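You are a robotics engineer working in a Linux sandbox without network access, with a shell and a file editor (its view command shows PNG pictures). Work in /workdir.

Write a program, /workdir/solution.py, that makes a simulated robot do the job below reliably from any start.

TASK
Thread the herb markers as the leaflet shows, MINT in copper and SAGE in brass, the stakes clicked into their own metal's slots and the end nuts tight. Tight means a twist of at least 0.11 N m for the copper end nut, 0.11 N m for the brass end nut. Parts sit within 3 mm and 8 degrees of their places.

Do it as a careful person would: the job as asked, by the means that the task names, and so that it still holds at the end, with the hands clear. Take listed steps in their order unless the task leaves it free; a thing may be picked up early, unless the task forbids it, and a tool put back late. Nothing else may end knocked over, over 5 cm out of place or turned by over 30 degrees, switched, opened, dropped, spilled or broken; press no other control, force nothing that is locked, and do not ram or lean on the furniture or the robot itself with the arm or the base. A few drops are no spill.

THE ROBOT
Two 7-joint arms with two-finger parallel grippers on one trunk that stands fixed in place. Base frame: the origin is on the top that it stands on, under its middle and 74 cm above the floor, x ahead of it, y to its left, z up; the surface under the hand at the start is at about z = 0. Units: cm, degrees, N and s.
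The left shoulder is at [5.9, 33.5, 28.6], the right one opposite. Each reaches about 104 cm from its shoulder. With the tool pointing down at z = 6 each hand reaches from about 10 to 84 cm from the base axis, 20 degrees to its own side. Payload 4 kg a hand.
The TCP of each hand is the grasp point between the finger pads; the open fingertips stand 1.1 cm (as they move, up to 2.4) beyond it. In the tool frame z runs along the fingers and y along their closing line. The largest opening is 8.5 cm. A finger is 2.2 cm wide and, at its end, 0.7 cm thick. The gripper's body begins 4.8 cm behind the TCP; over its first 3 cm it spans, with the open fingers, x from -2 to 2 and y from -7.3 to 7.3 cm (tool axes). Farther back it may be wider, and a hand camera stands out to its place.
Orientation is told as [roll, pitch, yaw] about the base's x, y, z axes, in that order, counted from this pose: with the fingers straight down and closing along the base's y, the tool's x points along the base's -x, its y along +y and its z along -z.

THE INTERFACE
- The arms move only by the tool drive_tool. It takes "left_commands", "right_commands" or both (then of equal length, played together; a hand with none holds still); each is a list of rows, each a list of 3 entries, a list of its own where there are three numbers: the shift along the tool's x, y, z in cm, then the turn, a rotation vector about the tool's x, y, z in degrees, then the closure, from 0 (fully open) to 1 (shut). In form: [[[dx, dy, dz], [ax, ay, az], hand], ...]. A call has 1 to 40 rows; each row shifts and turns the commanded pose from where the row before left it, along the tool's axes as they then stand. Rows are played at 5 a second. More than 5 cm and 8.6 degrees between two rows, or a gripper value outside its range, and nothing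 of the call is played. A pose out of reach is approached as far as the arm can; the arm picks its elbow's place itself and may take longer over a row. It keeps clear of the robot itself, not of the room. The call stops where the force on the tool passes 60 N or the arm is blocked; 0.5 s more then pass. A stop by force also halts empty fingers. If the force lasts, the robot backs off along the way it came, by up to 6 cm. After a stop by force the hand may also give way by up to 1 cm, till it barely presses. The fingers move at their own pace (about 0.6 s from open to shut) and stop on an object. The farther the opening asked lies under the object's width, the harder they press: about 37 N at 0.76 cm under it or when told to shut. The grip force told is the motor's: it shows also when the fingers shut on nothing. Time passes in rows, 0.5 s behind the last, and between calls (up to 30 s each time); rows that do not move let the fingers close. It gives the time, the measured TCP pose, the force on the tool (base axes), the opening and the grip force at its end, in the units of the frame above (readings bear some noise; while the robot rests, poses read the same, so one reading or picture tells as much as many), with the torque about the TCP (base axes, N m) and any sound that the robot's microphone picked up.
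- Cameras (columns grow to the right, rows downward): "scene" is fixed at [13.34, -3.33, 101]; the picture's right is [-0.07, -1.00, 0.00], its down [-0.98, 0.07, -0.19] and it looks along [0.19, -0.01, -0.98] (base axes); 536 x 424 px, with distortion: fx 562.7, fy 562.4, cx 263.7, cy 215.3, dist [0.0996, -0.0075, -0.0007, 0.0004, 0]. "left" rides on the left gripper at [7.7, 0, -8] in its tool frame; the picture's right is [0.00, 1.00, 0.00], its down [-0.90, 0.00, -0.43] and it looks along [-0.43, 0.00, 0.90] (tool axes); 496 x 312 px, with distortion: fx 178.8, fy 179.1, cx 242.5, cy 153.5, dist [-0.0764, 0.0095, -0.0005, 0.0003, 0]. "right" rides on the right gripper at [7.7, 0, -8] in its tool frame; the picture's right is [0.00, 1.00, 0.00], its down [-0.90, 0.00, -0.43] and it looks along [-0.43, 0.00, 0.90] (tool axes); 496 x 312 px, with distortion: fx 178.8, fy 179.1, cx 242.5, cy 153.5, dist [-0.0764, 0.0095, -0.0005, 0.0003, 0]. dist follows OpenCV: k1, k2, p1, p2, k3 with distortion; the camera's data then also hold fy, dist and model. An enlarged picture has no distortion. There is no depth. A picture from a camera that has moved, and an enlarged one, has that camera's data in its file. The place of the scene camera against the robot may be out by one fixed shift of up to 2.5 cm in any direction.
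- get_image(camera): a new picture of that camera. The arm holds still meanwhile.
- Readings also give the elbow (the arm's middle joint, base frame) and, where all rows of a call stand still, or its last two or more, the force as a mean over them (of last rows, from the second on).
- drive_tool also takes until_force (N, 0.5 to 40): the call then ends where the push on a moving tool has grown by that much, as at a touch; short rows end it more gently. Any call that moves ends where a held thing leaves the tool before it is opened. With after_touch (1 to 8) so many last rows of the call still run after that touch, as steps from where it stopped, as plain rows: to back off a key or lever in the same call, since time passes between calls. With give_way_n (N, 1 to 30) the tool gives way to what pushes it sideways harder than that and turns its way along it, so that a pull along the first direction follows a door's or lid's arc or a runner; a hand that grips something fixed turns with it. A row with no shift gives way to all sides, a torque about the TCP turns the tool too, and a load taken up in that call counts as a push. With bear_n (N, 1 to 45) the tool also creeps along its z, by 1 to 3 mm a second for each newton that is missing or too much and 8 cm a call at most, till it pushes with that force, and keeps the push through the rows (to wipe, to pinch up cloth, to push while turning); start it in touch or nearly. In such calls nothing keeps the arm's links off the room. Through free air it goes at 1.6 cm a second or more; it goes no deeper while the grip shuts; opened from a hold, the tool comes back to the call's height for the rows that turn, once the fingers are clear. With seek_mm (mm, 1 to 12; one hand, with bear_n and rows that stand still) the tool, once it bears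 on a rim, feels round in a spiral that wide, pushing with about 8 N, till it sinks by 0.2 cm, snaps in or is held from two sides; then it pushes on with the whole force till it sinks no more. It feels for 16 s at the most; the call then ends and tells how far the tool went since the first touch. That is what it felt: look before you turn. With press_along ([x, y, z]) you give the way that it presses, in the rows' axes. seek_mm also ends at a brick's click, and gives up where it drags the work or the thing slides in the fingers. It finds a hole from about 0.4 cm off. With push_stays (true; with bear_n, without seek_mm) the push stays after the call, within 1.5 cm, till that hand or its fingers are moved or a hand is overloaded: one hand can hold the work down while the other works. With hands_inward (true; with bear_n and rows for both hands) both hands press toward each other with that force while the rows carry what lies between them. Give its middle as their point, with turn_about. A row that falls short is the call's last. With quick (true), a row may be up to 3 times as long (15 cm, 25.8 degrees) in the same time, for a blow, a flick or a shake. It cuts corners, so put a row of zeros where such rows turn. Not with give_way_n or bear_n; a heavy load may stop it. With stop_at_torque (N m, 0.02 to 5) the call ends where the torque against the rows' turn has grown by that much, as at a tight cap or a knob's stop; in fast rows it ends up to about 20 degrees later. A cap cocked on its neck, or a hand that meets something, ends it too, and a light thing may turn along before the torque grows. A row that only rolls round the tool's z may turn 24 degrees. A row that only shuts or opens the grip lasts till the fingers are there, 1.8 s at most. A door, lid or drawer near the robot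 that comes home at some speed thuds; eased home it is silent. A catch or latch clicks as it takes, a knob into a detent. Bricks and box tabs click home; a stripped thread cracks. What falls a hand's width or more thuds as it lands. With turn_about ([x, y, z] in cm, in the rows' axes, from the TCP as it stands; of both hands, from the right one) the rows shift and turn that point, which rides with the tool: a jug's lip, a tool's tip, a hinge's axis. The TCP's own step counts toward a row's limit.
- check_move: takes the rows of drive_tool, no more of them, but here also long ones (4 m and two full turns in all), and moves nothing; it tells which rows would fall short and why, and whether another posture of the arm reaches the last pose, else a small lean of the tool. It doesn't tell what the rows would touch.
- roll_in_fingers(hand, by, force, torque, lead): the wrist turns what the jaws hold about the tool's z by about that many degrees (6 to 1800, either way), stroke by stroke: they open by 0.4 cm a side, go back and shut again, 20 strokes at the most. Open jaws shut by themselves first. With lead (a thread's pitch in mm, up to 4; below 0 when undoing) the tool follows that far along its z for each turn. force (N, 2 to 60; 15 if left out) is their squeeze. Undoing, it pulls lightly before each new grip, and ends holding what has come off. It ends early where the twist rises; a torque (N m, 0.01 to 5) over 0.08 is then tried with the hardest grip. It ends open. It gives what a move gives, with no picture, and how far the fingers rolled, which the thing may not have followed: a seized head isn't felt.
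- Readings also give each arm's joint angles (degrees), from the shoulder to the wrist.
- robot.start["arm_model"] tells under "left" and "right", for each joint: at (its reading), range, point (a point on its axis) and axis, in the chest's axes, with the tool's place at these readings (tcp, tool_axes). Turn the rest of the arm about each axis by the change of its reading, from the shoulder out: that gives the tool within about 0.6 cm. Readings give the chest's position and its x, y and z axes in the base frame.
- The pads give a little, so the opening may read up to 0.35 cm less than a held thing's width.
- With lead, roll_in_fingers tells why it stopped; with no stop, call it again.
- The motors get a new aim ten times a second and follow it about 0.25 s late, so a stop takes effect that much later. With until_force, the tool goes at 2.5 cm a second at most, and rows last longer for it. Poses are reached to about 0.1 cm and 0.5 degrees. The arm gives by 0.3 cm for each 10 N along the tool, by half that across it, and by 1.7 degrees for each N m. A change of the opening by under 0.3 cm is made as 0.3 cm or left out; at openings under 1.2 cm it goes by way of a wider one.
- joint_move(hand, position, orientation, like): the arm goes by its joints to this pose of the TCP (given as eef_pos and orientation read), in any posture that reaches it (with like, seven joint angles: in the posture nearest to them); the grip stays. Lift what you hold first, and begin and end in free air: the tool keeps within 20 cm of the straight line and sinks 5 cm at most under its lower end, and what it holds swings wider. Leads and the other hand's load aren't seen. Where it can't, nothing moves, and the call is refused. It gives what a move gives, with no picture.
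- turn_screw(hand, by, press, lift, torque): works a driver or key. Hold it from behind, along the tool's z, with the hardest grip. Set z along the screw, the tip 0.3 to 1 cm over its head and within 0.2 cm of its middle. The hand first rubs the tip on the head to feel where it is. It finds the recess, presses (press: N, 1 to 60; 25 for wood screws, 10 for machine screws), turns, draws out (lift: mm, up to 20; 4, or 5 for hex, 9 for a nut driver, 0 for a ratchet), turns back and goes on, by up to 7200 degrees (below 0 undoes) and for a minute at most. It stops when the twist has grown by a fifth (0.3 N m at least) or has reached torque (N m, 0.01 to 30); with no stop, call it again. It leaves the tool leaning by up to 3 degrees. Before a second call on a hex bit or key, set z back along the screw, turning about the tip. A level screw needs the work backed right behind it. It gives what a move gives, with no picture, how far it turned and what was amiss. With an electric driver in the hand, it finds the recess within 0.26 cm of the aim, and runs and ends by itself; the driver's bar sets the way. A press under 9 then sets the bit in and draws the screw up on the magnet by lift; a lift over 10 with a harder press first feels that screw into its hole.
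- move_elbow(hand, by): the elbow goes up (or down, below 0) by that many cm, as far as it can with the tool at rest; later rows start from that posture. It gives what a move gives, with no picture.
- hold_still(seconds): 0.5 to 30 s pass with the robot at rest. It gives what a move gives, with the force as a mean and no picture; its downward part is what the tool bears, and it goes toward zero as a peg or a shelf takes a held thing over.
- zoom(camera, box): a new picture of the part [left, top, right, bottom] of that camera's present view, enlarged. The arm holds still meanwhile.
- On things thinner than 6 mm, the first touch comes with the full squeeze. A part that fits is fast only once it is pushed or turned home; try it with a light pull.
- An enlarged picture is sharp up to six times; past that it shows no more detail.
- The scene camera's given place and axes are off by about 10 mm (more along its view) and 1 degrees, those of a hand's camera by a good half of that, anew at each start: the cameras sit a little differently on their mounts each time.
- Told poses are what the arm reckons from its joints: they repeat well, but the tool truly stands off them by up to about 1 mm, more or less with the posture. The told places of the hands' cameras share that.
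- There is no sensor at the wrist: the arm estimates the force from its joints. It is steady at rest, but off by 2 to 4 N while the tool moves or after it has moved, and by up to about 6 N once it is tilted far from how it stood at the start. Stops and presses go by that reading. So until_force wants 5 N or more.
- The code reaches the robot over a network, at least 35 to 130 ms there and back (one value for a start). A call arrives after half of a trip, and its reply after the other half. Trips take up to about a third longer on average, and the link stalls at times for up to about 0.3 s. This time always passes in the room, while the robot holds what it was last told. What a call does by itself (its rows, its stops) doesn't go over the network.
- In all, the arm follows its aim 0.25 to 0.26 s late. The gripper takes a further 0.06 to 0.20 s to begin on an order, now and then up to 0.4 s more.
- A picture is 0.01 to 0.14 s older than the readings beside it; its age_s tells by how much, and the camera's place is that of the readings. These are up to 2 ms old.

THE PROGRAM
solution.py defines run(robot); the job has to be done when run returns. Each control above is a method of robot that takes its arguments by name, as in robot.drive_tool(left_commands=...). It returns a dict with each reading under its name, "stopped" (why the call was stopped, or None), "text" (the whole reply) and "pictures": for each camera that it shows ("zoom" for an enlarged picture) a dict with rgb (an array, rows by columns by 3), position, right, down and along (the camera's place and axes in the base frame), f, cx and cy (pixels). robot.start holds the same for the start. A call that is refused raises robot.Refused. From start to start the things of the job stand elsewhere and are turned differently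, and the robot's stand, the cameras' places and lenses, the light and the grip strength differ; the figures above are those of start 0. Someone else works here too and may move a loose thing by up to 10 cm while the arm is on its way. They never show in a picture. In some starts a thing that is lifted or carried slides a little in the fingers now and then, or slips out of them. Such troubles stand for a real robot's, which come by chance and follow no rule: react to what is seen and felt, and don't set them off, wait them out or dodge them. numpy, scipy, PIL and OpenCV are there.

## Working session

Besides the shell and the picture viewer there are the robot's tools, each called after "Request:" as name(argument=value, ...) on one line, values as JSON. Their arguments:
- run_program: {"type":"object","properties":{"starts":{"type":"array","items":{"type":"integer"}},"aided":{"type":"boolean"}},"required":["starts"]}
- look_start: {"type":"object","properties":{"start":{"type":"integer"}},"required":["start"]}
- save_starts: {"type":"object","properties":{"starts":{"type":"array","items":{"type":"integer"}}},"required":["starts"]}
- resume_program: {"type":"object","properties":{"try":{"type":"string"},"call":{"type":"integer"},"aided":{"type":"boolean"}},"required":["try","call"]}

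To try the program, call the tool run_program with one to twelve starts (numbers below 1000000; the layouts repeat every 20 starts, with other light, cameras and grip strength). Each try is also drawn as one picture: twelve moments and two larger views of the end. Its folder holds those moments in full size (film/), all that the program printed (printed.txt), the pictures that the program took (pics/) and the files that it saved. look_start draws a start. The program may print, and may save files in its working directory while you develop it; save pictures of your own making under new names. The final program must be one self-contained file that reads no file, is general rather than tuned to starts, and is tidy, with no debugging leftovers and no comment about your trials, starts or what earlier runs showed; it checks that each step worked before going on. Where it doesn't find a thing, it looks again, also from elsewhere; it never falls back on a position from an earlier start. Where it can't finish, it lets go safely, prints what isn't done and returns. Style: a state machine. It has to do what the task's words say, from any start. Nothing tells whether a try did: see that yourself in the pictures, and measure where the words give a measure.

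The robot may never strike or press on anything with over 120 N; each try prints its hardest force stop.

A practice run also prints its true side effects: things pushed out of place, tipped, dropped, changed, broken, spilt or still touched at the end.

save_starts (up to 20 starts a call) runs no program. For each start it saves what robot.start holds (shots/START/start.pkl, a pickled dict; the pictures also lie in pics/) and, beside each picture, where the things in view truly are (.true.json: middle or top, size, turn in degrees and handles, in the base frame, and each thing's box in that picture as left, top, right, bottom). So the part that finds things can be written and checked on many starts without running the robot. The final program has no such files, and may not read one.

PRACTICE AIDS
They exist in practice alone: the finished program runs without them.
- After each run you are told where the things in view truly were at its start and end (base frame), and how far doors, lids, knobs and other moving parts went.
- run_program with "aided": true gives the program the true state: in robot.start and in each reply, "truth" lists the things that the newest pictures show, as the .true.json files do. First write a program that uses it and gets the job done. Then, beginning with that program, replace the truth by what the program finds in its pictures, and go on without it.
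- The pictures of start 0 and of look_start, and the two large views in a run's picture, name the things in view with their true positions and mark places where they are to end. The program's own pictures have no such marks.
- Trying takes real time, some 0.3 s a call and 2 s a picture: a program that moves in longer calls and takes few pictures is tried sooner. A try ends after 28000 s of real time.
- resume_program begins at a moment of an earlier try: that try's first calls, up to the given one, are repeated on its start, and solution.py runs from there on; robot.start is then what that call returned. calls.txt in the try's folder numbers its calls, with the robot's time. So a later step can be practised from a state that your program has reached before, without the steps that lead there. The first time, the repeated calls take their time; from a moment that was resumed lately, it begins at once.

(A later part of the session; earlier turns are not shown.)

```bash
cd /workdir; cat dev/m_job.py
```

```text
# ---------------------------------------------------------------- the job

Step = collections.namedtuple("Step", "metal kind")
Twist = collections.namedtuple("Twist", "kind frame angle")
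STEPS = [Step(metal, None) for metal in WORDS] + [Step(metal, GLASS_BEAD) for metal in WORDS]
STEPS += [Step(metal, CUBES[WORDS[metal][-layer]]) for layer in (1, 2, 3, 4) for metal in ("brass", "copper")]
STEPS += [Step(metal, NUTS[metal]) for metal in WORDS]

OVERVIEWS = np.array([(30, 23, 0), (30, -23, 0), (31, 0, 0), (21, 12, 0), (21, -12, 0), (43, 14, 0), (43, -14, 0),
                      (24, 34, 0), (24, -38, 0), (42, 34, 0), (42, -38, 0)], float)
CALIBRATION_VIEWS = ((-45, 0, 7), (-135, 0, -7), (-180, 25, 0), (-225, 0, 7), (-90, -20, -7), (0, 20, 0), (45, 0, -7))
OVER_RODS = JIG_TOP + ROD_TIP + 6.5
TOUCH, HARDEST_PUSH = 6.0, 50.0
NUT_TORQUE, NUT_PITCH, NUT_TURN, NUT_STROKE = 0.17, 0.8, 1600, 90
DRAG_PER_LAYER, JIG_LEEWAY = 0.7, 1.5
IN_LINE, SQUARE_ENOUGH, ASKEW = 3.0, 4.0, 8.0
MOST_SETBACKS, MOST_TWISTS = 12, 6

State = enum.Enum("State", "SURVEY CALIBRATE NEXT_STEP SEARCH FIND_STAKE PICK_STAKE HAND_OVER INSERT PRESS "
                           "RETAKE FIND_PART PICK_PART SET_DOWN THREAD START_NUT TIGHTEN CHECK SQUARE RECOVER "
                           "WITHDRAW END")


class Hold:
    """What the working hand holds: the thing's pose in the tool frame and its width between the pads."""

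    def __init__(self, frame, width):
        self.frame, self.width = frame, width


class Job:
    """A state machine: each state is the method of the same name, which gives the state that follows."""

    def __init__(self, robot):
        self.rig = Rig(robot)
        self.bench = Bench(self.rig)
        self.steps = list(STEPS)
        self.overviews, self.wide_views = [], list(self.rig.lenses.values())
        self.uncalibrated = list(HANDS)
        self.hand, self.hold, self.spot = HANDS[0], None, None
        self.ways_out, self.askew = {}, {}
        self.last_seen = self.on_rod = self.twist = None
        self.placed = self.tight = False
        self.setbacks = self.searches = self.misses = self.checks = self.turned = self.twists = 0
        self.failed = State.SURVEY

    def run(self, state=State.SURVEY):
        while state is not State.END:
            try:
                state = getattr(self, state.name.lower())()
            except Setback as setback:
                print(f"{state.name}: {setback}")
                self.setbacks += 1
                self.failed = self.failed if state is State.RECOVER else state
                state = State.END if self.setbacks > MOST_SETBACKS + 3 else State.RECOVER
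        for step in self.steps:
            print(f"Not done: {self.describe(step)}")
        for kind in itertools.chain(*self.askew.values()):
            print(f"Not done: {kind.name} square to the jig")

    @staticmethod
    def describe(step):
        return f"{step.kind.name} on the {step.metal} stake" if step.kind else f"{step.metal} stake in its slot"

    @property
    def step(self):
        return self.steps[0]

    @property
    def finding(self):
        return State.FIND_PART if self.step.kind else State.FIND_STAKE

    @property
    def lowest_on_stake(self):
        """How far down over a stake the TCP can go before the palm meets the rod or the nut on it."""
        return JIG_TOP + ROD_TIP + 1.5 * (self.step.kind.shape is NUT) + PALM + 0.35

    def head_start(self, layer):
        """How far a cube is set against the way that tightening the nut will drag it round."""
        return 0 if self.turned else DRAG_PER_LAYER * layer

    def hand_for(self, place):
        return "left" if place[1] > self.bench.jig[1, 3] / 2 else "right"

    def with_either_hand(self, action):
        """Does something with the working hand; where that cannot reach, the other one takes over."""
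        try:
            return action()
        except OutOfReach:
            self.rig.park(self.hand)
            self.hand = OTHER[self.hand]
            return action()

    # --- holding

    def take_hold(self, frame, width):
        self.hold = Hold(frame, width)
        self.rig.loads[self.hand] = np.array([[*frame[:3, 3], 1.3]]) if self.step.kind else stake_balls(frame)

    def end_hold(self):
        self.rig.loads[self.hand], self.hold = NO_LOAD, None

    def held_pose(self):
        return self.rig.tool(self.hand) @ self.hold.frame

    def slipped_out(self):
        return self.rig.gap(self.hand) < 0.55 * self.hold.width

    def check_hold(self):
        if self.hold and self.slipped_out():
            raise Setback("it has slipped out of the fingers")

    def measure_hold(self, leeway=0.07):
        """Looks at how a part or a hanging stake sits in the fingers; tells whether it was to be seen."""
        self.check_hold()
        frame, kind = self.held_pose(), self.step.kind
        if kind:
            found = in_fingers(kind, frame, self.rig.look(self.hand, frame[:3, 3], 2.0), leeway)
        else:
            found = hanging_stake(frame, self.rig.look(self.hand, carry(frame, np.outer((-BLADE, 2), Z)), 1.0))
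        if found is not None:
            self.take_hold(inverse(self.rig.tool(self.hand)) @ found, self.hold.width)
        return found is not None

    def has_slid(self, shift, angle):
        """Looks at a held part; tells whether it has moved in the fingers by more than so much."""
        held = self.hold.frame
        self.measure_hold()
        return np.linalg.norm((held - self.hold.frame)[:3, 3]) > shift or turn_between(held, self.hold.frame) > angle

    def carry_to(self, goal, posture):
        self.rig.travel(self.hand, goal, posture)
        self.check_hold()

    def routing(self):
        """The state that deals with what is held."""
        if self.misses >= 2:
            return State.SET_DOWN
        if not self.step.kind:
            if angle_between(self.hold.frame[:3, 2], -Z) < 25:
                return State.INSERT
            return State.HAND_OVER if rod_grasps(self.hold.frame) else State.SET_DOWN
        return State.THREAD if readiness(self.step.kind, self.hold.frame, self.hold.width) <= 1 else State.SET_DOWN

    # --- close quarters

    def mark_way_out(self, hand, direction, goal):
        self.ways_out[hand] = (direction, goal[:3, 3] @ direction)

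    def come_out(self, hand):
        """Takes a hand back from close quarters into free air."""
        if hand in self.ways_out:
            (direction, level), here = self.ways_out[hand], self.rig.aims[hand]
            self.rig.go(hand, shifted(here, direction * max(level - here[:3, 3] @ direction, 0)), 2.0)
            del self.ways_out[hand]

    def feel_to(self, hand, goal, step, slack=0.0):
        """A slow move that ends at a touch; tells whether it came within the slack of its goal."""
        arrived = self.rig.glide(hand, goal, step, until_force=TOUCH)
        return arrived or np.linalg.norm(self.rig.tool(hand)[:3, 3] - goal[:3, 3]) < slack

    def pick_up(self, plan, tool):
        """Comes down on a thing as planned and shuts the fingers on it."""
        rig, hand = self.rig, self.hand
        self.mark_way_out(hand, Z, shifted(tool, LIFT * Z))
        rig.go(hand, tool @ pose(place=-2.4 * Z))
        if not self.feel_to(hand, tool, 0.5, 0.2):
            raise Setback("the fingers met something on their way down")
        if not min(plan.width, 1.8) - 0.3 < rig.grip(hand, 0) < plan.width + 0.3:
            raise Setback("the fingers did not close on it")
        self.take_hold(plan.held, plan.width)

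    def close_on_rod(self, hand):
        if abs(self.rig.grip(hand, 0) - ROD_WIDTH) > 0.2:
            raise Setback("the fingers did not close on the rod")

    def ease_in(self, level, may_feel=True):
        """Gets what is held past a rim and under a height by bearing on it and, where it sticks, by feeling round."""
        rig, hand, sticks = self.rig, self.hand, 0
        self.check_hold()
        while sticks < (2 if may_feel else 1) and self.held_pose()[2, 3] > level:
            before, down = self.held_pose()[2, 3], rig.tool(hand)[:3, :3].T @ -Z
            search = {"seek_mm": 4} if sticks else {}
            rig.drive(hand, rig.rest_rows(hand, 10), bear_n=8, press_along=down.tolist(), **search)
            rig.aims[hand] = rig.tool(hand)
            self.check_hold()
            sticks = sticks + 1 if self.held_pose()[2, 3] > before - 0.3 else 0
        return self.held_pose()[2, 3] <= level

    def mark_placed(self):
        """From here on the thing counts as being on its rod or in its slot, till a check shows otherwise."""
        self.placed, self.checks = True, 0
        self.bench.stacks.setdefault(self.step.metal, [])
        self.bench.publish()
        self.mark_way_out(self.hand, Z, pose(place=Z * OVER_RODS))

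    def leave_on_rod(self):
        """Lets go of what has been put in its place and lifts the hand off the rod."""
        self.mark_placed()
        self.rig.grip(self.hand, 3.0)
        self.end_hold()
        self.come_out(self.hand)
        return State.CHECK

    # --- looking

    def look_at_jig(self):
        """Looks at the jig past what the hand holds; gives how far it has moved, or None if it is not seen."""
        for spare in (1, 12):
            view = self.rig.look(self.hand, carry(self.bench.jig, JIG_CORNERS), spare)
            view.screens += self.rig.load_blocks(self.hand)
            moved = self.bench.track_jig(view)
            if moved is not None:
                return moved
        return None

    def look_at_stack(self, points, spare):
        view, stack = self.rig.look(self.hand, points, spare), self.rig.things.get(self.step.metal, [])
        view.screens = [screen for screen in view.screens if screen not in stack]
        return view

    def find_jig(self):
        """Looks for the jig from high over the place where it last stood."""
        self.bench.track_jig(self.overview(self.bench.jig[:3, 3] * (1, 1, 0))[1])

    def check_jig(self):
        """Looks at the jig, if need be from elsewhere, so that the next moves go by where it stands now."""
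        rig, hand, moved = self.rig, self.hand, self.look_at_jig()
        if moved is None:
            here, posture = rig.aims[hand], rig.joints(hand)
            rig.take_vantage(hand, self.bench.jig[:3, 3], 30, shunned=[here])
            moved = self.look_at_jig()
            if moved is not None and moved <= JIG_LEEWAY:
                self.carry_to(here, posture)
        if moved is None or moved > JIG_LEEWAY:
            raise Setback("the jig is not where it was")

    def overview(self, middle):
        hand = "left" if middle[1] >= 0 else "right"
        tool = self.rig.viewpoint(middle, 45, 0, 11)
        self.rig.park(OTHER[hand])
        if not self.rig.reaches(hand, [tool]) or self.rig.hand_room(hand, tool)[0] < 2:
            tool = self.rig.take_vantage(hand, middle, 40, 11)[0]
        else:
            self.rig.travel(hand, tool)
        corners = grid((-21, 21), (-30, 30), [0.0]) @ turn(Z, heading(tool[:3, 0])).T
        return hand, self.rig.look(hand, middle + corners)

    def look_in_stereo(self, points, spare, shunned=()):
        second = self.with_either_hand(
            lambda: self.rig.take_vantage(self.hand, np.mean(points, axis=0), 21, 0, (-7, 7), shunned))[1]
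        views = [self.rig.look(self.hand, points, spare)]
        self.rig.go(self.hand, second)
        return views + [self.rig.look(self.hand, points, spare)]

    # --- states: getting to know the bench

    def survey(self):
        for middle in OVERVIEWS[len(self.overviews):max(len(self.overviews) + 1, 3)]:
            hand, view = self.overview(middle)
            self.overviews.append(view)
            self.wide_views.append(self.rig.look_round(hand))
        self.bench.find_fixtures(self.overviews, self.wide_views)
        return State.CALIBRATE

    def calibrate(self):
        rig, bench, hand, views = self.rig, self.bench, self.uncalibrated[0], []
        rig.park(OTHER[hand])
        rig.screens = bench.leaflet
        for yaw, lean, aside in CALIBRATION_VIEWS:
            tool = rig.viewpoint(bench.jig[:3, 3], 20, yaw + 15 * rig.arms[hand].side + 20 * self.setbacks, lean, aside)
            if len(views) < 6 and rig.hand_room(hand, tool)[0] > 2 and rig.reaches(hand, [tool]):
                rig.travel(hand, tool)
                views.append(rig.look(hand, carry(bench.jig, JIG_CORNERS), 1.5))
        jig = settle_eye(views, bench.jig)
        if jig is None:
            self.find_jig()
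            raise Setback("the views of the jig do not agree")
        self.uncalibrated.pop(0)
        bench.jig = copper_first(jig, views)
        bench.publish()
        if self.uncalibrated:
            return State.CALIBRATE
        bench.find_surroundings(self.overviews, self.wide_views)
        for view, middle in zip(self.overviews, OVERVIEWS):
            view.screens += rig.screens
            bench.take_in(view, middle, ON_RAILS)
        return State.NEXT_STEP

    def next_step(self):
        self.setbacks = self.searches = self.misses = self.turned = self.twists = 0
        self.last_seen, self.placed, self.tight = None, False, False
        return self.finding if self.steps else State.WITHDRAW

    def search(self):
        """Takes another overview, beginning where the thing was last seen."""
        middles = list(OVERVIEWS)
        if self.last_seen is not None:
            last = np.clip(self.last_seen, (20, -36, 0), (44, 32, 0))
            middles = [last] + sorted(middles, key=lambda middle: np.linalg.norm(middle - last))
        if self.searches >= len(middles):
            print(f"Nothing is to be found for: {self.describe(self.step)}")
            return State.WITHDRAW
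        middle, self.searches = middles[self.searches], self.searches + 1
        view = self.overview(middle)[1]
        if view.frames(carry(self.bench.jig, JIG_CORNERS)).all():
            self.bench.track_jig(view)
        self.bench.track_boards(view)
        self.bench.take_in(view, middle, 1.5)
        return self.finding

    # --- states: the stakes

    def find_stake(self):
        metal, bench = self.step.metal, self.bench
        if metal not in bench.stakes:
            return State.SEARCH
        guess = bench.stakes[metal]
        self.hand, self.last_seen = self.hand_for(guess[:3, 3]), guess[:3, 3]
        crosswise = [pose(downward(heading(guess[:3, 2]) + yaw)) for yaw in (90, -90)]
        views = self.look_in_stereo(carry(guess, STAKE_ENDS), 2.0, crosswise)
        bench.note_stake(metal, locate_stake(metal, guess, views))
        return State.PICK_STAKE if metal in bench.stakes else State.SEARCH

    def pick_stake(self):
        rig, metal = self.rig, self.step.metal
        stake, self.searches = self.bench.stakes[metal], 0
        plan = self.with_either_hand(lambda: plan_stake_grasp(rig, self.hand, metal, stake))
        rig.grip(self.hand, plan.opening)
        rig.travel(self.hand, plan.hover, plan.posture)
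        view = rig.look(self.hand, carry(stake, np.outer((-BLADE, 4), Z)), 1.0)
< truncated lines 334-401 >
...G_TOP + BLADE - 0.9):
            raise Setback("the blade did not find the slot")
        return State.PRESS

    def press(self):
        """Slides the blade down its slot and pushes till it clicks."""
        rig, hand = self.rig, self.hand
        self.mark_placed()
        spare = self.held_pose()[2, 3] - JIG_TOP - 0.7
        if spare > 0:
            self.feel_to(hand, shifted(rig.aims[hand], -spare * Z), 0.5)
            self.ease_in(JIG_TOP + 1.1)
        aim = rig.aims[hand]
        for _ in range(30):
            clicked, aim = "snap" in rig.sounds or "click" in rig.sounds, shifted(aim, -0.3 * Z)
            rig.glide(hand, aim, 0.15)
            if clicked or rig.state["stopped"] or rig.force(hand)[2] > HARDEST_PUSH:
                break
            rig.aims[hand] = aim
        if not rig.state["stopped"]:
            rig.aims[hand] = aim
            rig.glide(hand, rig.tool(hand))
        return self.leave_on_rod()

    def retake(self):
        """Takes hold of the rod of a stake that stands in its slot but is not home."""
        self.misses += 1
        height = self.on_rod[2, 3] + ROD_TIP + PALM + 0.6
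        self.come_round(heading(self.bench.jig[:3, 0]) + np.array([0, 180]), height, [])
        self.close_on_rod(self.hand)
        self.take_hold(inverse(self.rig.tool(self.hand)) @ self.on_rod, ROD_WIDTH)
        self.rig.sounds = ""
        return State.PRESS

    # --- states: the small parts

    def find_part(self):
        spot = self.bench.likeliest(self.step.kind, self.searches / 3)
        if spot is None:
            return State.SEARCH
        self.spot, self.hand = spot, self.hand_for(spot.place)
        if spot.kind is self.step.kind:
            return State.PICK_PART
        spot.looks.append(self.rig.tool(self.hand))
        views = self.look_in_stereo([spot.place], 2.0, spot.looks[:-1])
        spot.looks[-1] = views[0].tool
        self.bench.identify(spot, views)
        if spot.kind is None and not self.searches:
            self.last_seen = spot.place
            return State.SEARCH
        return State.FIND_PART

    def pick_part(self):
        rig, spot, kind = self.rig, self.spot, self.step.kind
        self.last_seen, self.searches, plans = spot.place, 0, []
        for hand in (self.hand, OTHER[self.hand]):
            if not plans or plans[0][0].cost > 11:
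                rig.park(OTHER[hand])
                plans += [(plan, hand) for plan in [plan_grasp(rig, hand, spot)] if plan]
        spot.kind, spot.looks = None, []
        if not plans:
            raise Setback(f"there is no way to grasp the {kind.name}")
        plan, hand = min(plans, key=lambda pair: pair[0].cost)
        self.hand = hand
        spot.grasps.append(plan.tool)
        rig.park(OTHER[hand])
        rig.grip(hand, plan.opening)
        rig.travel(hand, plan.hover, plan.posture)
        seen = follow(kind, spot.frame, rig.look(hand, spot.place, 2.2))
        if seen is None:
            raise Setback(f"the {kind.name} is not where it was")
        tool = (seen @ inverse(spot.frame) if kind.letter else pose(place=seen[:3, 3] - spot.place)) @ plan.tool
        self.pick_up(plan, tool)
        self.bench.remove(spot)
        self.measure_hold(0.4)
        self.come_out(hand)
        return self.routing()

    def put_down(self):
        rig, hand, kind = self.rig, self.hand, self.step.kind
        for _ in range(3):
            (above, tool), posture = plan_set_down(rig, self.bench, hand, kind, self.hold.frame, self.hold.width)
            self.carry_to(above, posture)
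            if not (kind and self.has_slid(0.15, 6)):
                break
        self.mark_way_out(hand, Z, above)
        rig.go(hand, shifted(tool, 2 * Z))
        self.lower_and_let_go(tool)

    def lower_and_let_go(self, tool):
        rig, hand = self.rig, self.hand
        self.feel_to(hand, tool, 0.4)
        self.last_seen = self.held_pose()[:3, 3]
        if not self.step.kind:
            self.bench.note_stake(self.step.metal, self.held_pose())
        self.mark_way_out(hand, Z, shifted(rig.aims[hand], LIFT * Z))
        rig.grip(hand, self.hold.width + 1.4)
        self.end_hold()
        self.come_out(hand)

    def set_down(self):
        """Puts the thing on the table, to take it anew with a better grasp."""
        self.put_down()
        kind, self.misses = self.step.kind, 0
        if kind:
            self.bench.add(Spot(self.last_seen, turn(Z, kind.hue)[:2, 0] * kind.strength))
        self.setbacks += 0.5
        return self.finding if self.setbacks < MOST_SETBACKS else State.WITHDRAW

    def thread(self):
        rig, bench, hand, (metal, kind) = self.rig, self.bench, self.hand, self.step
        rig.park(OTHER[hand])

        def tool_for(yaw, bottom):
            spin = turn(Z, yaw + self.head_start(len(bench.stacks[metal])))
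            part = bench.seat(metal) @ pose(spin, Z * (bottom + kind.half))
            return part @ inverse(kind.righted(self.hold.frame, -Z))

        def lowest():
            return max(bench.stack_height(metal) + 0.1, ROD_TIP + PALM + 0.35 - self.hold.frame[2, 3] - kind.half)

        options = []
        for yaw in range(0, 360, 90 if kind.letter else 30):
            tools = [tool_for(yaw, bottom) for bottom in (ROD_TIP + 3, lowest())]
            room = rig.hand_room(hand, tools, 3.0, but=(metal,), load=NO_LOAD).min()
            cost = max(2 - room, 0) if room > 0.3 else np.inf
            if kind.shape is NUT:
                posture = rig.posture(hand, tools)[0]
                cost += np.inf if posture is None else 4 - rig.arms[hand].wrist_room(posture) / 90
            options.append((cost, tools, yaw))
        tools, posture, yaw = rig.choose(hand, options)
        self.carry_to(tools[0], posture)
        self.check_jig()
        if self.has_slid(0.08, 2) and kind.shape is NUT or self.routing() is not State.THREAD:
            return State.SET_DOWN
        self.mark_way_out(hand, Z, tools[0])
        self.misses += 1
        rig.go(hand, tool_for(yaw, ROD_TIP + 1.2))
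        rig.go(hand, rig.corrected(hand, tool_for(yaw, ROD_TIP + 0.5)))
        self.feel_to(hand, shifted(rig.aims[hand], -1.7 * Z), 0.2)
        on_tip, (least, most) = JIG_TOP + ROD_TIP + kind.half, (0.2, 0.8) if kind.shape is NUT else (0.9, np.inf)
        may_feel = kind.shape is not NUT or self.setbacks > 3
        if not self.ease_in(on_tip - least, may_feel) or self.held_pose()[2, 3] < on_tip - most:
            raise Setback(f"the {kind.name} did not find the rod")
        if kind.shape is NUT:
            return State.START_NUT
        self.feel_to(hand, shifted(rig.aims[hand], Z * (JIG_TOP + lowest() + kind.half - self.held_pose()[2, 3])), 0.5)
        return self.leave_on_rod()

    def start_nut(self):
        """Gives the nut its first turn without letting go of it."""
        rig, hand = self.rig, self.hand
        self.mark_placed()
        down = rig.tool(hand)[:3, :3].T @ -Z
        count = int(np.clip((rig.arms[hand].wrist_room(rig.joints(hand)) - 15) // 8, 1, 40))
        rig.drive(hand, [[[0.0] * 3, (8 * down).tolist(), 1.0]] * count, turn_about=self.hold.frame[:3, 3].tolist(),
                  bear_n=5, press_along=down.tolist())
        rig.aims[hand] = rig.tool(hand)
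        return self.leave_on_rod()

    def come_round(self, yaws, height, twists):
        """Lowers the open fingers round the top part of the stack, at a yaw from which the hand can twist so far."""
        rig, hand, metal, options = self.rig, self.hand, self.step.metal, []
        place = self.bench.seat(metal)[:2, 3]
        for yaw in yaws:
            tools = [pose(downward(yaw), (*place, OVER_RODS))]
            tools += [pose(downward(yaw + twist), (*place, height)) for twist in (0, *twists)]
            if rig.hand_room(hand, tools, 3.4, but=(metal,)).min() > 0.3:
                options.append((0, tools))
        (above, around, *_), posture = rig.choose(hand, options)
        rig.grip(hand, 3.4)
        rig.travel(hand, above, posture)
        self.check_jig()
        around[:2, 3] = self.bench.seat(metal)[:2, 3]
        self.mark_way_out(hand, Z, above)
        if not self.feel_to(hand, around, 0.5, 0.3):
            raise Setback("the fingers met something on their way down the stake")

    def tighten(self):
        """Screws the nut down, centring the hand anew for each stroke. If it seems tight early, it is tried again."""
        rig, hand = self.rig, self.hand
        self.misses += 1
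        height = JIG_TOP + self.bench.stack_height(self.step.metal) + 0.6 + fingertip(1.7)
        self.come_round(range(0, 360, 30), height, (-NUT_STROKE / 2, -NUT_STROKE))
        centred, stuck = rig.aims[hand], False
        for _ in range(2 * NUT_TURN // NUT_STROKE):
            reply = rig.call("roll_in_fingers", hand=hand, by=NUT_STROKE, force=15, torque=NUT_TORQUE, lead=NUT_PITCH)
            rig.aims[hand] = rig.tool(hand)
            self.turned += reply["fingers rolled"]
            was_stuck, stuck = stuck, "torque asked" in str(reply["stopped"])
            if stuck and (was_stuck or self.turned > NUT_TURN):
                self.tight = True
                return self.leave_on_rod()
            rig.go(hand, centred)
        raise Setback("the nut does not come tight")

    def look_at_cubes(self):
        """The twist to square for each cube that shows on the stake, from the bottom up."""
        metal, twists = self.step.metal, []
        kinds, seat = self.bench.stacks[metal] + [self.step.kind], self.bench.seat(metal)
        halves = np.array([kind.half for kind in kinds])
        middles = np.outer(COLLAR + 2 * np.cumsum(halves) - halves, Z)
        view = self.look_at_stack(carry(seat, middles[1:5]), 2.0)
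        for layer, kind in enumerate(kinds[1:5], 1):
            place = seat @ pose(turn(Z, self.head_start(layer)), middles[layer])
            spin = spin_on_rod(kind.letter, place, view)
            if spin is not None:
                twists.append(Twist(kind, place @ pose(turn(Z, spin)), -spin))
        self.askew[metal] = [twist.kind for twist in twists if abs(twist.angle) > ASKEW]
        return twists

    def needs_squaring(self):
        """Picks the cube to turn next, if any. Before one can be taken, those above it have to be in line with it."""
        fingertips = self.lowest_on_stake - fingertip(1.8)
        cubes = [cube for cube in self.look_at_cubes() if cube.frame[2, 3] + 0.5 > fingertips]
        cubes = list(itertools.dropwhile(lambda cube: abs(cube.angle) < SQUARE_ENOUGH, cubes))
        steps = [upper._replace(angle=wrap(heading(lower.frame[:3, 0]) - heading(upper.frame[:3, 0]), 90))
                 for lower, upper in zip(cubes, cubes[1:])]
        twists = cubes[:1] + [step for step in steps if abs(step.angle) > IN_LINE]
        self.twist = twists[-1] if twists and self.twists < MOST_TWISTS else None
        return self.twist is not None

    def square(self):
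        """Turns a cube with those above it; unless the nut bears on them, they are lifted off those below."""
        rig, hand, (_, cube, angle) = self.rig, self.hand, self.twist
        self.twists, self.tight = self.twists + 1, False
        height = max(cube[2, 3] + fingertip(1.8) - 0.5, self.lowest_on_stake)
        self.come_round(heading(cube[:3, 0]) + np.arange(0, 360, 90), height, [angle])
        rig.grip(hand, 1.6)
        taken, turned = rig.aims[hand], rig.aims[hand] @ pose(turn(Z, -angle))
        lifted = [] if self.turned else [shifted(tool, 0.2 * Z) for tool in (taken, turned)]
        for goal in lifted + [turned]:
            rig.go(hand, goal)
        return self.leave_on_rod()

    def check(self):
        """Looks, from another side each time, whether the thing sits in its place."""
        rig, bench, hand, (metal, kind) = self.rig, self.bench, self.hand, self.step
        self.checks += 1
        in_stack = pose(place=Z * (bench.stack_height(metal) + kind.half if kind else 0))
        here, aside = rig.aims[hand], rig.aims[hand] @ pose(place=6 * X)
        if self.checks == 1 and rig.line_room(hand, here, aside) > 1.5 and rig.reaches(hand, [here, aside]):
            rig.go(hand, aside)
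        else:
            rig.take_vantage(hand, (bench.seat(metal) @ in_stack)[:3, 3] + Z, 24, -25, shunned=[here])
        if self.look_at_jig() is None and self.checks == 2:
            self.find_jig()
            return State.CHECK
        place = bench.seat(metal) @ in_stack
        self.on_rod = on_axis(kind, place, self.look_at_stack(place[:3, 3], 2.5))
        if self.on_rod is not None and kind in NUTS.values() and not self.tight:
            return State.SQUARE if self.needs_squaring() else State.TIGHTEN
        if self.on_rod is None or abs(self.on_rod[2, 3] - place[2, 3]) > 0.25:
            if self.checks < 4:
                return State.CHECK
            if self.on_rod is not None and self.misses < 4 and (self.tight or not kind):
                return State.TIGHTEN if kind else State.RETAKE
            self.placed = self.tight = False
            if not kind:
                bench.stacks.pop(metal, None)
                bench.publish()
            raise Setback(f"not to be seen: {self.describe(self.step)}")
        if kind and kind is not GLASS_BEAD and self.needs_squaring():
            return State.SQUARE
        if kind:
            bench.stacks[metal].append(kind)
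            bench.publish()
        self.steps.pop(0)
        return State.NEXT_STEP

    # --- states: when something has gone wrong, and the end

    def recover(self):
        rig = self.rig
        if self.hold and (self.placed or self.slipped_out()):
            self.last_seen, self.searches = self.held_pose()[:3, 3], 0
            self.end_hold()
            if np.linalg.norm((self.last_seen - self.bench.seat(self.step.metal)[:3, 3])[:2]) < 3:
                self.mark_placed()
        for hand in list(self.ways_out):
            rig.aims[hand] = rig.tool(hand)
            if rig.gap(hand) < 2.4 and not (self.hold and self.hand == hand):
                rig.grip(hand, 2.8)
            self.come_out(hand)
        if self.setbacks >= MOST_SETBACKS or not self.steps:
            return State.WITHDRAW
        if self.uncalibrated:
            return self.failed
        if self.hold:
            return self.routing()
        if self.placed:
            self.checks = max(self.checks, 1)
            return State.CHECK
        return State.SEARCH

    def withdraw(self):
        """Puts down what is still held and takes both hands clear."""
        if self.hold and self.failed is State.WITHDRAW:
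            lowest = place_balls(self.rig.aims[self.hand], self.rig.loads[self.hand])[..., 2].min()
            self.lower_and_let_go(shifted(self.rig.aims[self.hand], (0.9 - lowest) * Z))
        elif self.hold:
            self.put_down()
        for hand in HANDS:
            self.rig.park(hand)
        return State.END


def run(robot):
    Job(robot).run()
```

```bash
cd /workdir; cat dev/j_parts.py
```

```text
# ---------------------------------------------------------------- telling the small parts apart

def oval(half_x, half_y, first, last):
    angles = np.radians(np.linspace(first, last, 15))
    return [*zip(half_x * np.cos(angles), half_y * np.sin(angles))]


STROKES = {
    "M": [[(-.45, -.45), (-.42, .45), (0, -.45), (.42, .45), (.45, -.45)]],
    "I": [[(0, -.45), (0, .45)]],
    "N": [[(-.35, -.45), (-.34, .45), (.34, -.45), (.35, .45)]],
    "T": [[(-.37, .44), (.37, .44)], [(0, .44), (0, -.45)]],
    "S": [[(.31, .3), (.2, .43), (0, .46), (-.21, .41), (-.3, .25), (-.21, .1), (.25, -.04), (.35, -.22), (.26, -.4),
           (0, -.46), (-.24, -.41), (-.35, -.28)]],
    "A": [[(-.41, -.45), (0, .47), (.41, -.45)], [(-.27, -.17), (.27, -.17)]],
    "G": [oval(.41, .45, 40, 320) + [(.42, -.28), (.42, -.05), (.1, -.05)]],
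    "E": [[(.33, .44), (-.32, .44), (-.32, -.44), (.36, -.44)], [(-.32, 0), (.3, 0)]],
    "O": [oval(.42, .45, 0, 360)],
    "R": [[(-.38, -.45), (-.38, .44), (.1, .44), (.28, .37), (.33, .2), (.27, .04), (.1, -.04), (-.38, -.04)],
          [(.08, -.04), (.36, -.45)]],
    "hole": [oval(.2, .2, 0, 360), [(-.1, 0), (.1, 0)]],
}
DARK_MARKS = ("I", "N", "A", "O", "hole")
FACE_STEPS = np.linspace(-0.77, 0.77, 18)
FACES = [(X, Z), (Y, Z), (-X, Z), (-Y, Z), (Z, X), (-Z, X)]
FACE_POINTS = np.array([0.9 * out + grid(-FACE_STEPS, FACE_STEPS) @ [up, np.cross(up, out)] for out, up in FACES])
UPENDINGS = [swing(Z, out).round() for out, _ in FACES]
SHADINGS = unit(np.vstack([np.ones(len(FACE_STEPS) ** 2), grid(FACE_STEPS, FACE_STEPS).T]))


def unshaded(values):
    """Values at a face's sample points, less their mean and their even slope."""
    return values - SHADINGS.T @ (SHADINGS @ values)


def pattern(mark, blur):
    """The brightness that a mark gives a face at its sample points."""
    lines = [np.int32(np.round(100 + np.array(line) * (100, -100))) for line in STROKES[mark]]
    canvas = np.float32(cv2.polylines(np.zeros((201, 201), np.uint8), lines, False, 255, 19))
    ink = sample(cv2.GaussianBlur(canvas, (0, 0), 100 * blur), 100 + 100 * grid(FACE_STEPS, FACE_STEPS)[:, ::-1])
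    return unit(unshaded(ink)) * (-1 if mark in DARK_MARKS else 1)


PATTERNS = {mark: pattern(mark, 0.06) for mark in STROKES}
OUTSIDE_HOLE = np.interp(np.linalg.norm(grid(FACE_STEPS, FACE_STEPS), axis=1), (0.3, 0.45), (0.4, 1))


def faces_seen(frame, views, sides_only=False):
    """Each view with a face of the cube that it shows, and that face's share of all that is shown."""
    rows = []
    for view, (k, (out, _)) in itertools.product(views, enumerate(FACES[:4] if sides_only else FACES)):
        facing = unit(carry(inverse(frame), view.place) - 0.9 * out) @ out
        if facing > 0.17 and view.shows(carry(frame, FACE_POINTS[k, ::5])).mean() > 0.8:
            rows.append((view, k, np.sqrt(facing)))
    return [(view, k, weight / sum(row[2] for row in rows)) for view, k, weight in rows]


def face_misses(frames, faces, letter):
    """For each pose of a lettered cube, what its marks leave unexplained in the colours of its faces."""
    rows = []
    for view, k, weight in faces:
        colours = unshaded(view.colours(FACE_POINTS[k] @ frames[:, :3, :3].transpose(0, 2, 1) + frames[:, None, :3, 3]))
        colours /= np.sqrt((colours ** 2).sum(axis=(1, 2), keepdims=True) + 500)
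        mark = PATTERNS[letter if k < 4 else "hole"]
        ink = unit(np.maximum(mark @ colours, 0) + 1e-6)
        heed = np.sqrt(weight / 2) * (1 if k < 4 else OUTSIDE_HOLE[:, None])
        rows.append((heed * (colours - mark[:, None] * ink[:, None])).reshape(len(frames), -1))
    return np.hstack(rows) if rows else np.ones((len(frames), 1))


def align_cube(frame, views, letter, moves, rounds, sides_only=False):
    """Moves a cube by the given small moves till its marks lie on the pictures'; gives its pose and match."""
    faces = faces_seen(frame, views, sides_only)
    probes = np.vstack([np.zeros(len(moves)), np.eye(len(moves)), -np.eye(len(moves))])

    def moved(amounts):
        steps, frames = amounts @ moves, np.tile(frame, (len(amounts), 1, 1))
        frames[:, :3, :3] = Rotation.from_rotvec(steps[:, 3:], degrees=True).as_matrix() @ frame[:3, :3]
        frames[:, :3, 3] += steps[:, :3]
        return frames

    for _ in range(rounds):
        misses = face_misses(moved(probes), faces, letter)
        slopes = np.subtract(*np.split(misses[1:], 2)) / 2
        step = np.linalg.solve(slopes @ slopes.T + 2e-4 * np.eye(len(moves)), -slopes @ misses[0])
        frames = moved(np.outer((0, 0.5, 1, 2, 4), step))
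        matches = 1 - (face_misses(frames, faces, letter) ** 2).sum(axis=1)
        frame = frames[matches.argmax()]
        if matches.max() - matches[0] < 3e-4:
            break
    return frame, float(matches.max())


def letter_match(letter, frame, view):
    """How well the sides of an upright cube show a letter."""
    sides = faces_seen(frame, [shrunk(view, frame[:3, 3], 3.0, 0.04)], True)
    return 1 - (face_misses(frame[None], sides, letter) ** 2).sum()


def read_cube(views, seeds, tint, moves):
    """The kind, pose and match of the cube that fits best in marks and colour, from poses of its bare outline."""
    found = []
    for seed in seeds:
        seen = tint_at(views, seed[:3, 3])
        for kind in sorted(CUBES.values(), key=lambda kind: kind.unlike(seen))[:3]:
            handicap = 0.025 * kind.unlike(seen) + 0.25 * min(np.linalg.norm(seen - tint), 0.5)
            found += [(handicap, kind, seed @ pose(upending), 0) for upending in UPENDINGS]
    for keep, rounds in ((len(found), 2), (8, 4), (3, 10)):
        found = [(handicap, kind, *align_cube(frame, views, kind.letter, moves, rounds))
                 for handicap, kind, frame, _ in found[:keep]]
        found.sort(key=lambda row: row[0] - row[3] - 0.01 * row[2][2, 2])
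    return found[0][1:]


def tint_of(rgb):
    """A colour as a point whose angle is its hue and whose distance from nought is its strength."""
    red, green, blue = np.log(np.asarray(rgb) + 6)
    return np.array([red - (green + blue) / 2, 0.866 * (green - blue)])


def tint_at(views, point):
    discs = [shrunk(view, point, 0.7, 0.07).rgb for view in views]
    band = np.abs(np.hypot(*(np.indices(discs[0].shape[:2]) - len(discs[0]) // 2)) - 7.5) < 2
    return tint_of(np.median(np.vstack([disc[band] for disc in discs]), axis=0))


class Kind:
    """A sort of small part. Its frame lies in its middle, with z up its hole.

    Its tint may vary by the spread, along and across its hue; glass takes on colour from what lies under it.
    """

    SIZES = {CUBE: (0.9, 0.9, 0.2), GLASS: (0.6, 0.92, 0.3), NUT: (0.9, 0.84, 0.6)}

    def __init__(self, name, shape, hue, strength, letter=None):
        self.name, self.shape, self.hue, self.strength, self.letter = name, shape, hue, strength, letter
        self.half, self.radius, self.hold = self.SIZES[shape]
        self.reversible = shape is GLASS or letter in ("I", "N", "O")
        self.spread = (0.16, 0.14) if shape is GLASS else (0.08 + 0.22 * strength, 0.07 + 0.05 * strength)

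    def unlike(self, tint):
        return float(np.linalg.norm((turn(Z, -self.hue)[:2, :2] @ tint - (self.strength, 0)) / self.spread))

    def depth(self, up):
        """How far the part reaches below its middle, with the way up given in its own axes."""
        up = np.abs(up)
        if self.letter:
            return self.half * up.sum(axis=-1)
        return self.half * up[..., 2] + self.radius * np.hypot(up[..., 0], up[..., 1])

    def righted(self, frame, up):
        """The frame, turned over if the part looks the same both ways and its z then comes nearer to up."""
        return frame @ pose(turn(X, 180)) if self.reversible and frame[:3, 2] @ up < 0 else frame


CUBES = {letter: Kind(f"{letter} bead", CUBE, hue, strength, letter) for letter, hue, strength in (
    ("M", 0, 0.73), ("A", 35, 0.93), ("I", 54, 1.0), ("G", 131, 0.53), ("T", 179, 0.84), ("E", 217, 0.75),
    ("S", 271, 0.54), ("N", 323, 0.34), ("O", 0, 0.0), ("R", 217, 0.1))}
GLASS_BEAD = Kind("glass bead", GLASS, 127, 0.26)
NUTS = {"copper": Kind("copper end nut", NUT, 25, 0.7), "brass": Kind("brass end nut", NUT, 50, 0.83)}
KINDS = [*CUBES.values(), GLASS_BEAD, *NUTS.values()]


def tiltings(tilts, step):
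    """Rotations that tip z by each of the angles in all directions, about a step apart."""
    return [turn(turn(Z, side) @ X, tilt) for tilt in tilts
            for side in np.linspace(0, 360, max(int(360 * np.sin(np.radians(tilt)) / step), 1), endpoint=False)]


LEVEL_CUBES = list(turn(Z, np.arange(0, 90, 4.5)))
TIPPED_CUBES = [tip @ spin for tip in tiltings((22, 33, 44), 11) for spin in turn(Z, np.arange(0, 90, 10.0))]
LYING_ROUNDS, TIPPED_ROUNDS = tiltings([90], 10), tiltings((25, 35, 45, 60), 10)
FREE_MOVES = np.diag([0.03, 0.03, 0.05, 2, 2, 2])
LEVEL_MOVES = FREE_MOVES[[0, 1, 2, 5]]
ROD_MOVES = np.diag([0.01, 0.01, 0.02, 2, 2, 2])[[0, 1, 2, 5]]
CUBE_MATCH, ROUND_MATCH, OUTLINE_MATCH = 0.78, 0.37, 0.42


def recognise(views, point, tint, floors):
    """The kind and pose of the part near a point and whether it lies level, or None if there is no such thing.

    Floors are the heights of what it may lie on; where there are several, it may lean from one on to another.
    """
    kinds = sorted(KINDS, key=lambda kind: kind.unlike(tint))[:3]
    small = [shrunk(view, point, 3.0, 0.04) for view in views]

    def seeds(shape, rotations, rise, level, most):
        return [seed for floor in (floors if level else floors[:1]) for seed in search_plane(
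            shape, views, point[:2] - 2.8, point[:2] + 2.8, floor + rise, rotations, 0.06, most, 0.2)]

    def cube(level):
        starts = (seeds(PLAIN_CUBE, LEVEL_CUBES, 0.85, True, 3)
                  if level else seeds(PLAIN_CUBE, TIPPED_CUBES, 1.2, False, 6))
        kind, frame, match = read_cube(small, starts, tint, LEVEL_MOVES if level else FREE_MOVES)
        return match - CUBE_MATCH - 0.03 * (not level), kind, frame, level

    def round_part(level):
        found, freedom = [], (0.3, 0.3, 0.15, 0.01, 0.01, 8) if level else (0.3, 0.3, 0.15, 8, 8, 8)
        for sorts in ([GLASS_BEAD], [*NUTS.values()]):
            shape, half, radius = sorts[0].shape, sorts[0].half, sorts[0].radius
            starts = (seeds(shape, [np.eye(3)], half, True, 2) + seeds(shape, LYING_ROUNDS, radius, True, 2)
                      if level else seeds(shape, TIPPED_ROUNDS, half + 0.35, False, 4))
            frame, match = best_fit(shape, starts, views, freedom, (0.1, 0.07, 0.05, 0.04), np.eye(3))
            found += [(match - 0.07 * kind.unlike(tint_at(views, frame[:3, 3])), kind, frame) for kind in sorts]
        match, kind, frame = max(found, key=lambda row: row[0])
        return match - ROUND_MATCH - 0.1 * (not level), kind, frame, level

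    for reader in [cube] + [round_part] * any(not kind.letter for kind in kinds):
        found = reader(True)
        if len(floors) > 1 or found[0] < 0.05:
            found = max(found, reader(False), key=lambda row: row[0])
        if found[0] > 0 and found[1].unlike(tint_at(views, found[2][:3, 3])) < 3.5:
            return found[1:]
    return None


def follow(kind, frame, view):
    """The part's pose, if the view shows it close to a pose and at the same height."""
    shifts, turns = np.arange(-0.5, 0.51, 0.05), np.arange(-6, 7, 3) if kind.letter else [0]
    steps = grid(shifts, shifts, [0], [0], [0], turns)
    found = search_steps(kind.shape, [frame], view, steps, pose(place=frame[:3, 3]))
    found, share = fit(kind.shape, found, [view], (0.1, 0.1, 0.02, 0.01, 0.01, 3), (0.08, 0.05, 0.04), np.eye(3))
    return found if share > 0.35 and kind.unlike(tint_at([view], found[:3, 3])) < 6 else None


def in_fingers(kind, frame, view, leeway):
    """The pose of a held part. Unless it seems to have shifted by over the leeway, it is taken not to have slid."""
    axes = view.tool[:3, :3]
    steady, steady_share = fit(kind.shape, frame, [view], (0.2, 0.04, 0.01, 0.01, 0.01, 0.01),
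                               (0.15, 0.1, 0.06, 0.04, 0.03), axes)
    steps = grid(np.arange(-0.96, 1, 0.04), [0], np.arange(-0.9, 1, 0.1), [0], np.arange(-30, 33, 5), [0])
    seed = search_steps(kind.shape, [frame], view, steps, pose(axes, frame[:3, 3]), 2.6, 0.03)
    sight = unit(seed[:3, 3] - view.place)
    slid, share = best_fit(kind.shape, [shifted(seed, far * sight) for far in (-0.6, -0.3, 0, 0.3, 0.6)], [view],
                           (0.2, 0.04, 0.2, 0.5, 3, 0.5), (0.06, 0.04, 0.03), axes)
    if max(share, steady_share) < 0.35:
        return None
    still = np.linalg.norm((steady - frame)[:3, 3]) < leeway
    alike = np.linalg.norm(np.cross((slid - steady)[:3, 3], sight)) < 0.08 and turn_between(slid, steady) < 8
    return steady if (still and alike) or steady_share > share - (0.2 if still else -0.02) else slid


# ---------------------------------------------------------------- the stakes

ON_RAILS = 2.8
STAKE_ENDS = np.outer((-BLADE, ROD_TIP), Z)
STAKE_LINE = np.linspace(STAKE_ENDS[0] + 0.4 * Z, STAKE_ENDS[1] - 0.4 * Z, 33)


def in_metal(view, metal, point):
    """The same view, showing only what is thin and has the colour of a metal."""
    red, green, blue = np.moveaxis(np.log(view.smooth + 6), -1, 0)
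    brush = np.ones((int(2.6 * view.scale(point)),) * 2, np.uint8)
    ruddy, golden = (cv2.morphologyEx(np.maximum(warmth, max(np.median(warmth), wood)), cv2.MORPH_TOPHAT, brush)
                     for warmth, wood in ((red - green, 0.13), (green - blue, 0.2)))
    own = ruddy - 0.4 * golden if metal == "copper" else golden - 0.7 * ruddy
    tinted = copy.copy(view)
    tinted.rgb = tinted.smooth = np.dstack([255 * np.clip((own - 0.04) / 0.12, 0, 1)] * 3)
    return tinted


def metal_share(frame, tinted):
    """How much of a lying stake's length has the metal's colour."""
    points = carry(frame, STAKE_LINE)[:, None] + np.outer((-0.2, 0, 0.2), unit(np.cross(frame[:3, 2], Z)))
    return float((tinted.colours(points)[..., 0] * tinted.shows(points)).max(axis=1).mean() / 255)


def lying(yaws, slopes):
    """Rotations of a lying stake, with its blade flat or on edge."""
    return [turn(Z, yaw) @ turn(Y, slope) @ np.column_stack([Y, Z, X]) @ turn(Z, spin)
            for yaw, slope, spin in itertools.product(yaws, slopes, (0, 75))]


def stake_in(view, metal, low, high, height):
    """The rough pose of a stake that lies in an overview, or None."""
    tinted = in_metal(view, metal, np.append((low + high) / 2, height))
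    seed = search_plane(STAKE, [view, tinted], low, high, height, lying(range(0, 360, 3), [0]), 0.17)[0]
    frame = fit(STAKE, seed, [view, tinted], (0.5, 0.5, 0.5, 0.01, 0.01, 3), (0.3, 0.2), np.eye(3))[0]
    return frame if metal_share(frame, tinted) > 0.5 else None


def rolled(frame, views):
    """A stake's pose with the blade rolled as the views show it, and the share of its outline that fits."""
    found = [fit(STAKE, frame @ pose(turn(Z, spin)), views, (0.1, 0.1, 0.1, 1, 1, 10), (0.1, 0.06, 0.04))
             for spin in range(-80, 81, 20)]
    return max(found, key=lambda pair: pair[1] - 0.02 * (turn_between(pair[0], frame) > 10))


def locate_stake(metal, guess, views):
    """The exact pose of a lying stake from close views, or None."""
    middle, tinted = guess[:2, 3], [in_metal(view, metal, guess[:3, 3]) for view in views]
    rotations = lying(heading(guess[:3, 2]) + grid((0, 180), np.arange(-6, 7, 2)).sum(axis=1), range(-14, 15, 7))
    seeds = [seed for height in (0.9, 1.8, ON_RAILS)
             for seed in search_plane(STAKE, views + tinted, middle - 12, middle + 12, height, rotations, 0.13, 2)]
    frame = best_fit(STAKE, seeds, views + tinted, (0.5, 1, 0.5, 6, 3, 15), (0.3, 0.2, 0.1, 0.06))[0]
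    frame, share = rolled(frame, views)
    return frame if share > 0.4 and max(metal_share(frame, view) for view in tinted) > 0.5 else None


def offered_stake(frame, giver_view, taker_view):
    """The pose of a stake that is held by its collar, as both hands' cameras see it, or None."""
    collar, axes, views = carry(frame, Z * COLLAR / 2), giver_view.tool[:3, :3], [giver_view, taker_view]
    shifts = np.arange(-0.8, 0.81, 0.1)
    steps = grid(shifts, [0], shifts, [0], np.arange(-20, 20.1, 0.5), [0])
    seed = search_steps(STAKE, [frame], taker_view, steps, pose(axes, collar), 8.0, 0.06)
    found = best_fit(STAKE, [frame, seed], views, (0.3, 0.3, 0.3, 4, 4, 4), (0.2, 0.1, 0.06, 0.04), about=collar)[0]
    found, share = rolled(found, views)
    return found if share > 0.35 else None


def hanging_stake(frame, view):
    """The pose of a stake that is held by its rod, or None. It may have slid, swung and rolled between the pads."""
    steps = grid([0], [0], np.arange(-0.6, 1.6, 0.1), [0], np.arange(-15, 15.1, 0.25), [0])
    pads = view.tool @ pose(place=0.5 * Z)
    freedom, pivot = (0.001, 0.02, 0.1, 0.5, 3, 4), (pads[:3, :3], pads[:3, 3])
    seeds = [frame, search_steps(STAKE, [frame], view, steps, pads, 4.5)]
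    swung = best_fit(STAKE, seeds, [view], freedom, (0.06, 0.04, 0.03, 0.02), *pivot)[0]
    seeds = [swung @ pose(turn(Z, spin)) for spin in range(-32, 33, 4)]
    found, share = best_fit(STAKE, seeds, [view], freedom, (0.04, 0.03, 0.02), *pivot)
    return found if share > 0.35 else None


def on_axis(kind, frame, view):
    """The pose of a part on its rod or a stake (no kind) in its slot, if it is seen at or just above a pose."""
    shape, turns = (kind.shape, np.arange(-45, 45, 3) if kind.letter else [0]) if kind else (STAKE, [0])
    shifts = (-0.05, 0, 0.05)
    seed = search_steps(shape, [frame], view, grid(shifts, shifts, np.arange(-0.1, 0.8, 0.1), [0], [0], turns), frame)
    found, share = best_fit(shape, [seed, frame], [view], (0.03, 0.03, 0.1, 0.5, 0.5, 3), (0.08, 0.05, 0.04))
    if kind and kind.letter:
        return found if share > OUTLINE_MATCH and letter_match(kind.letter, found, view) > 0.7 else None
    return found if share > OUTLINE_MATCH else None


def spin_on_rod(letter, frame, view):
    """How far a cube in a stack is turned from a pose, going by its sides alone; None if they do not show."""
    small, found = [shrunk(view, frame[:3, 3], 3.0, 0.04)], []
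    for spin in range(-40, 45, 10):
        aligned, match = align_cube(frame @ pose(turn(Z, spin)), small, letter, ROD_MOVES, 6, True)
        if match > 0.7:
            fitted, share = fit(CUBE_SIDES, aligned, [view], (0.03, 0.03, 0.03, 0.5, 0.5, 3), (0.06, 0.04))
            found.append((match + share / 2, wrap(heading(fitted[:3, 0]) - heading(frame[:3, 0]), 90)))
    return max(found)[1] if found else None
```

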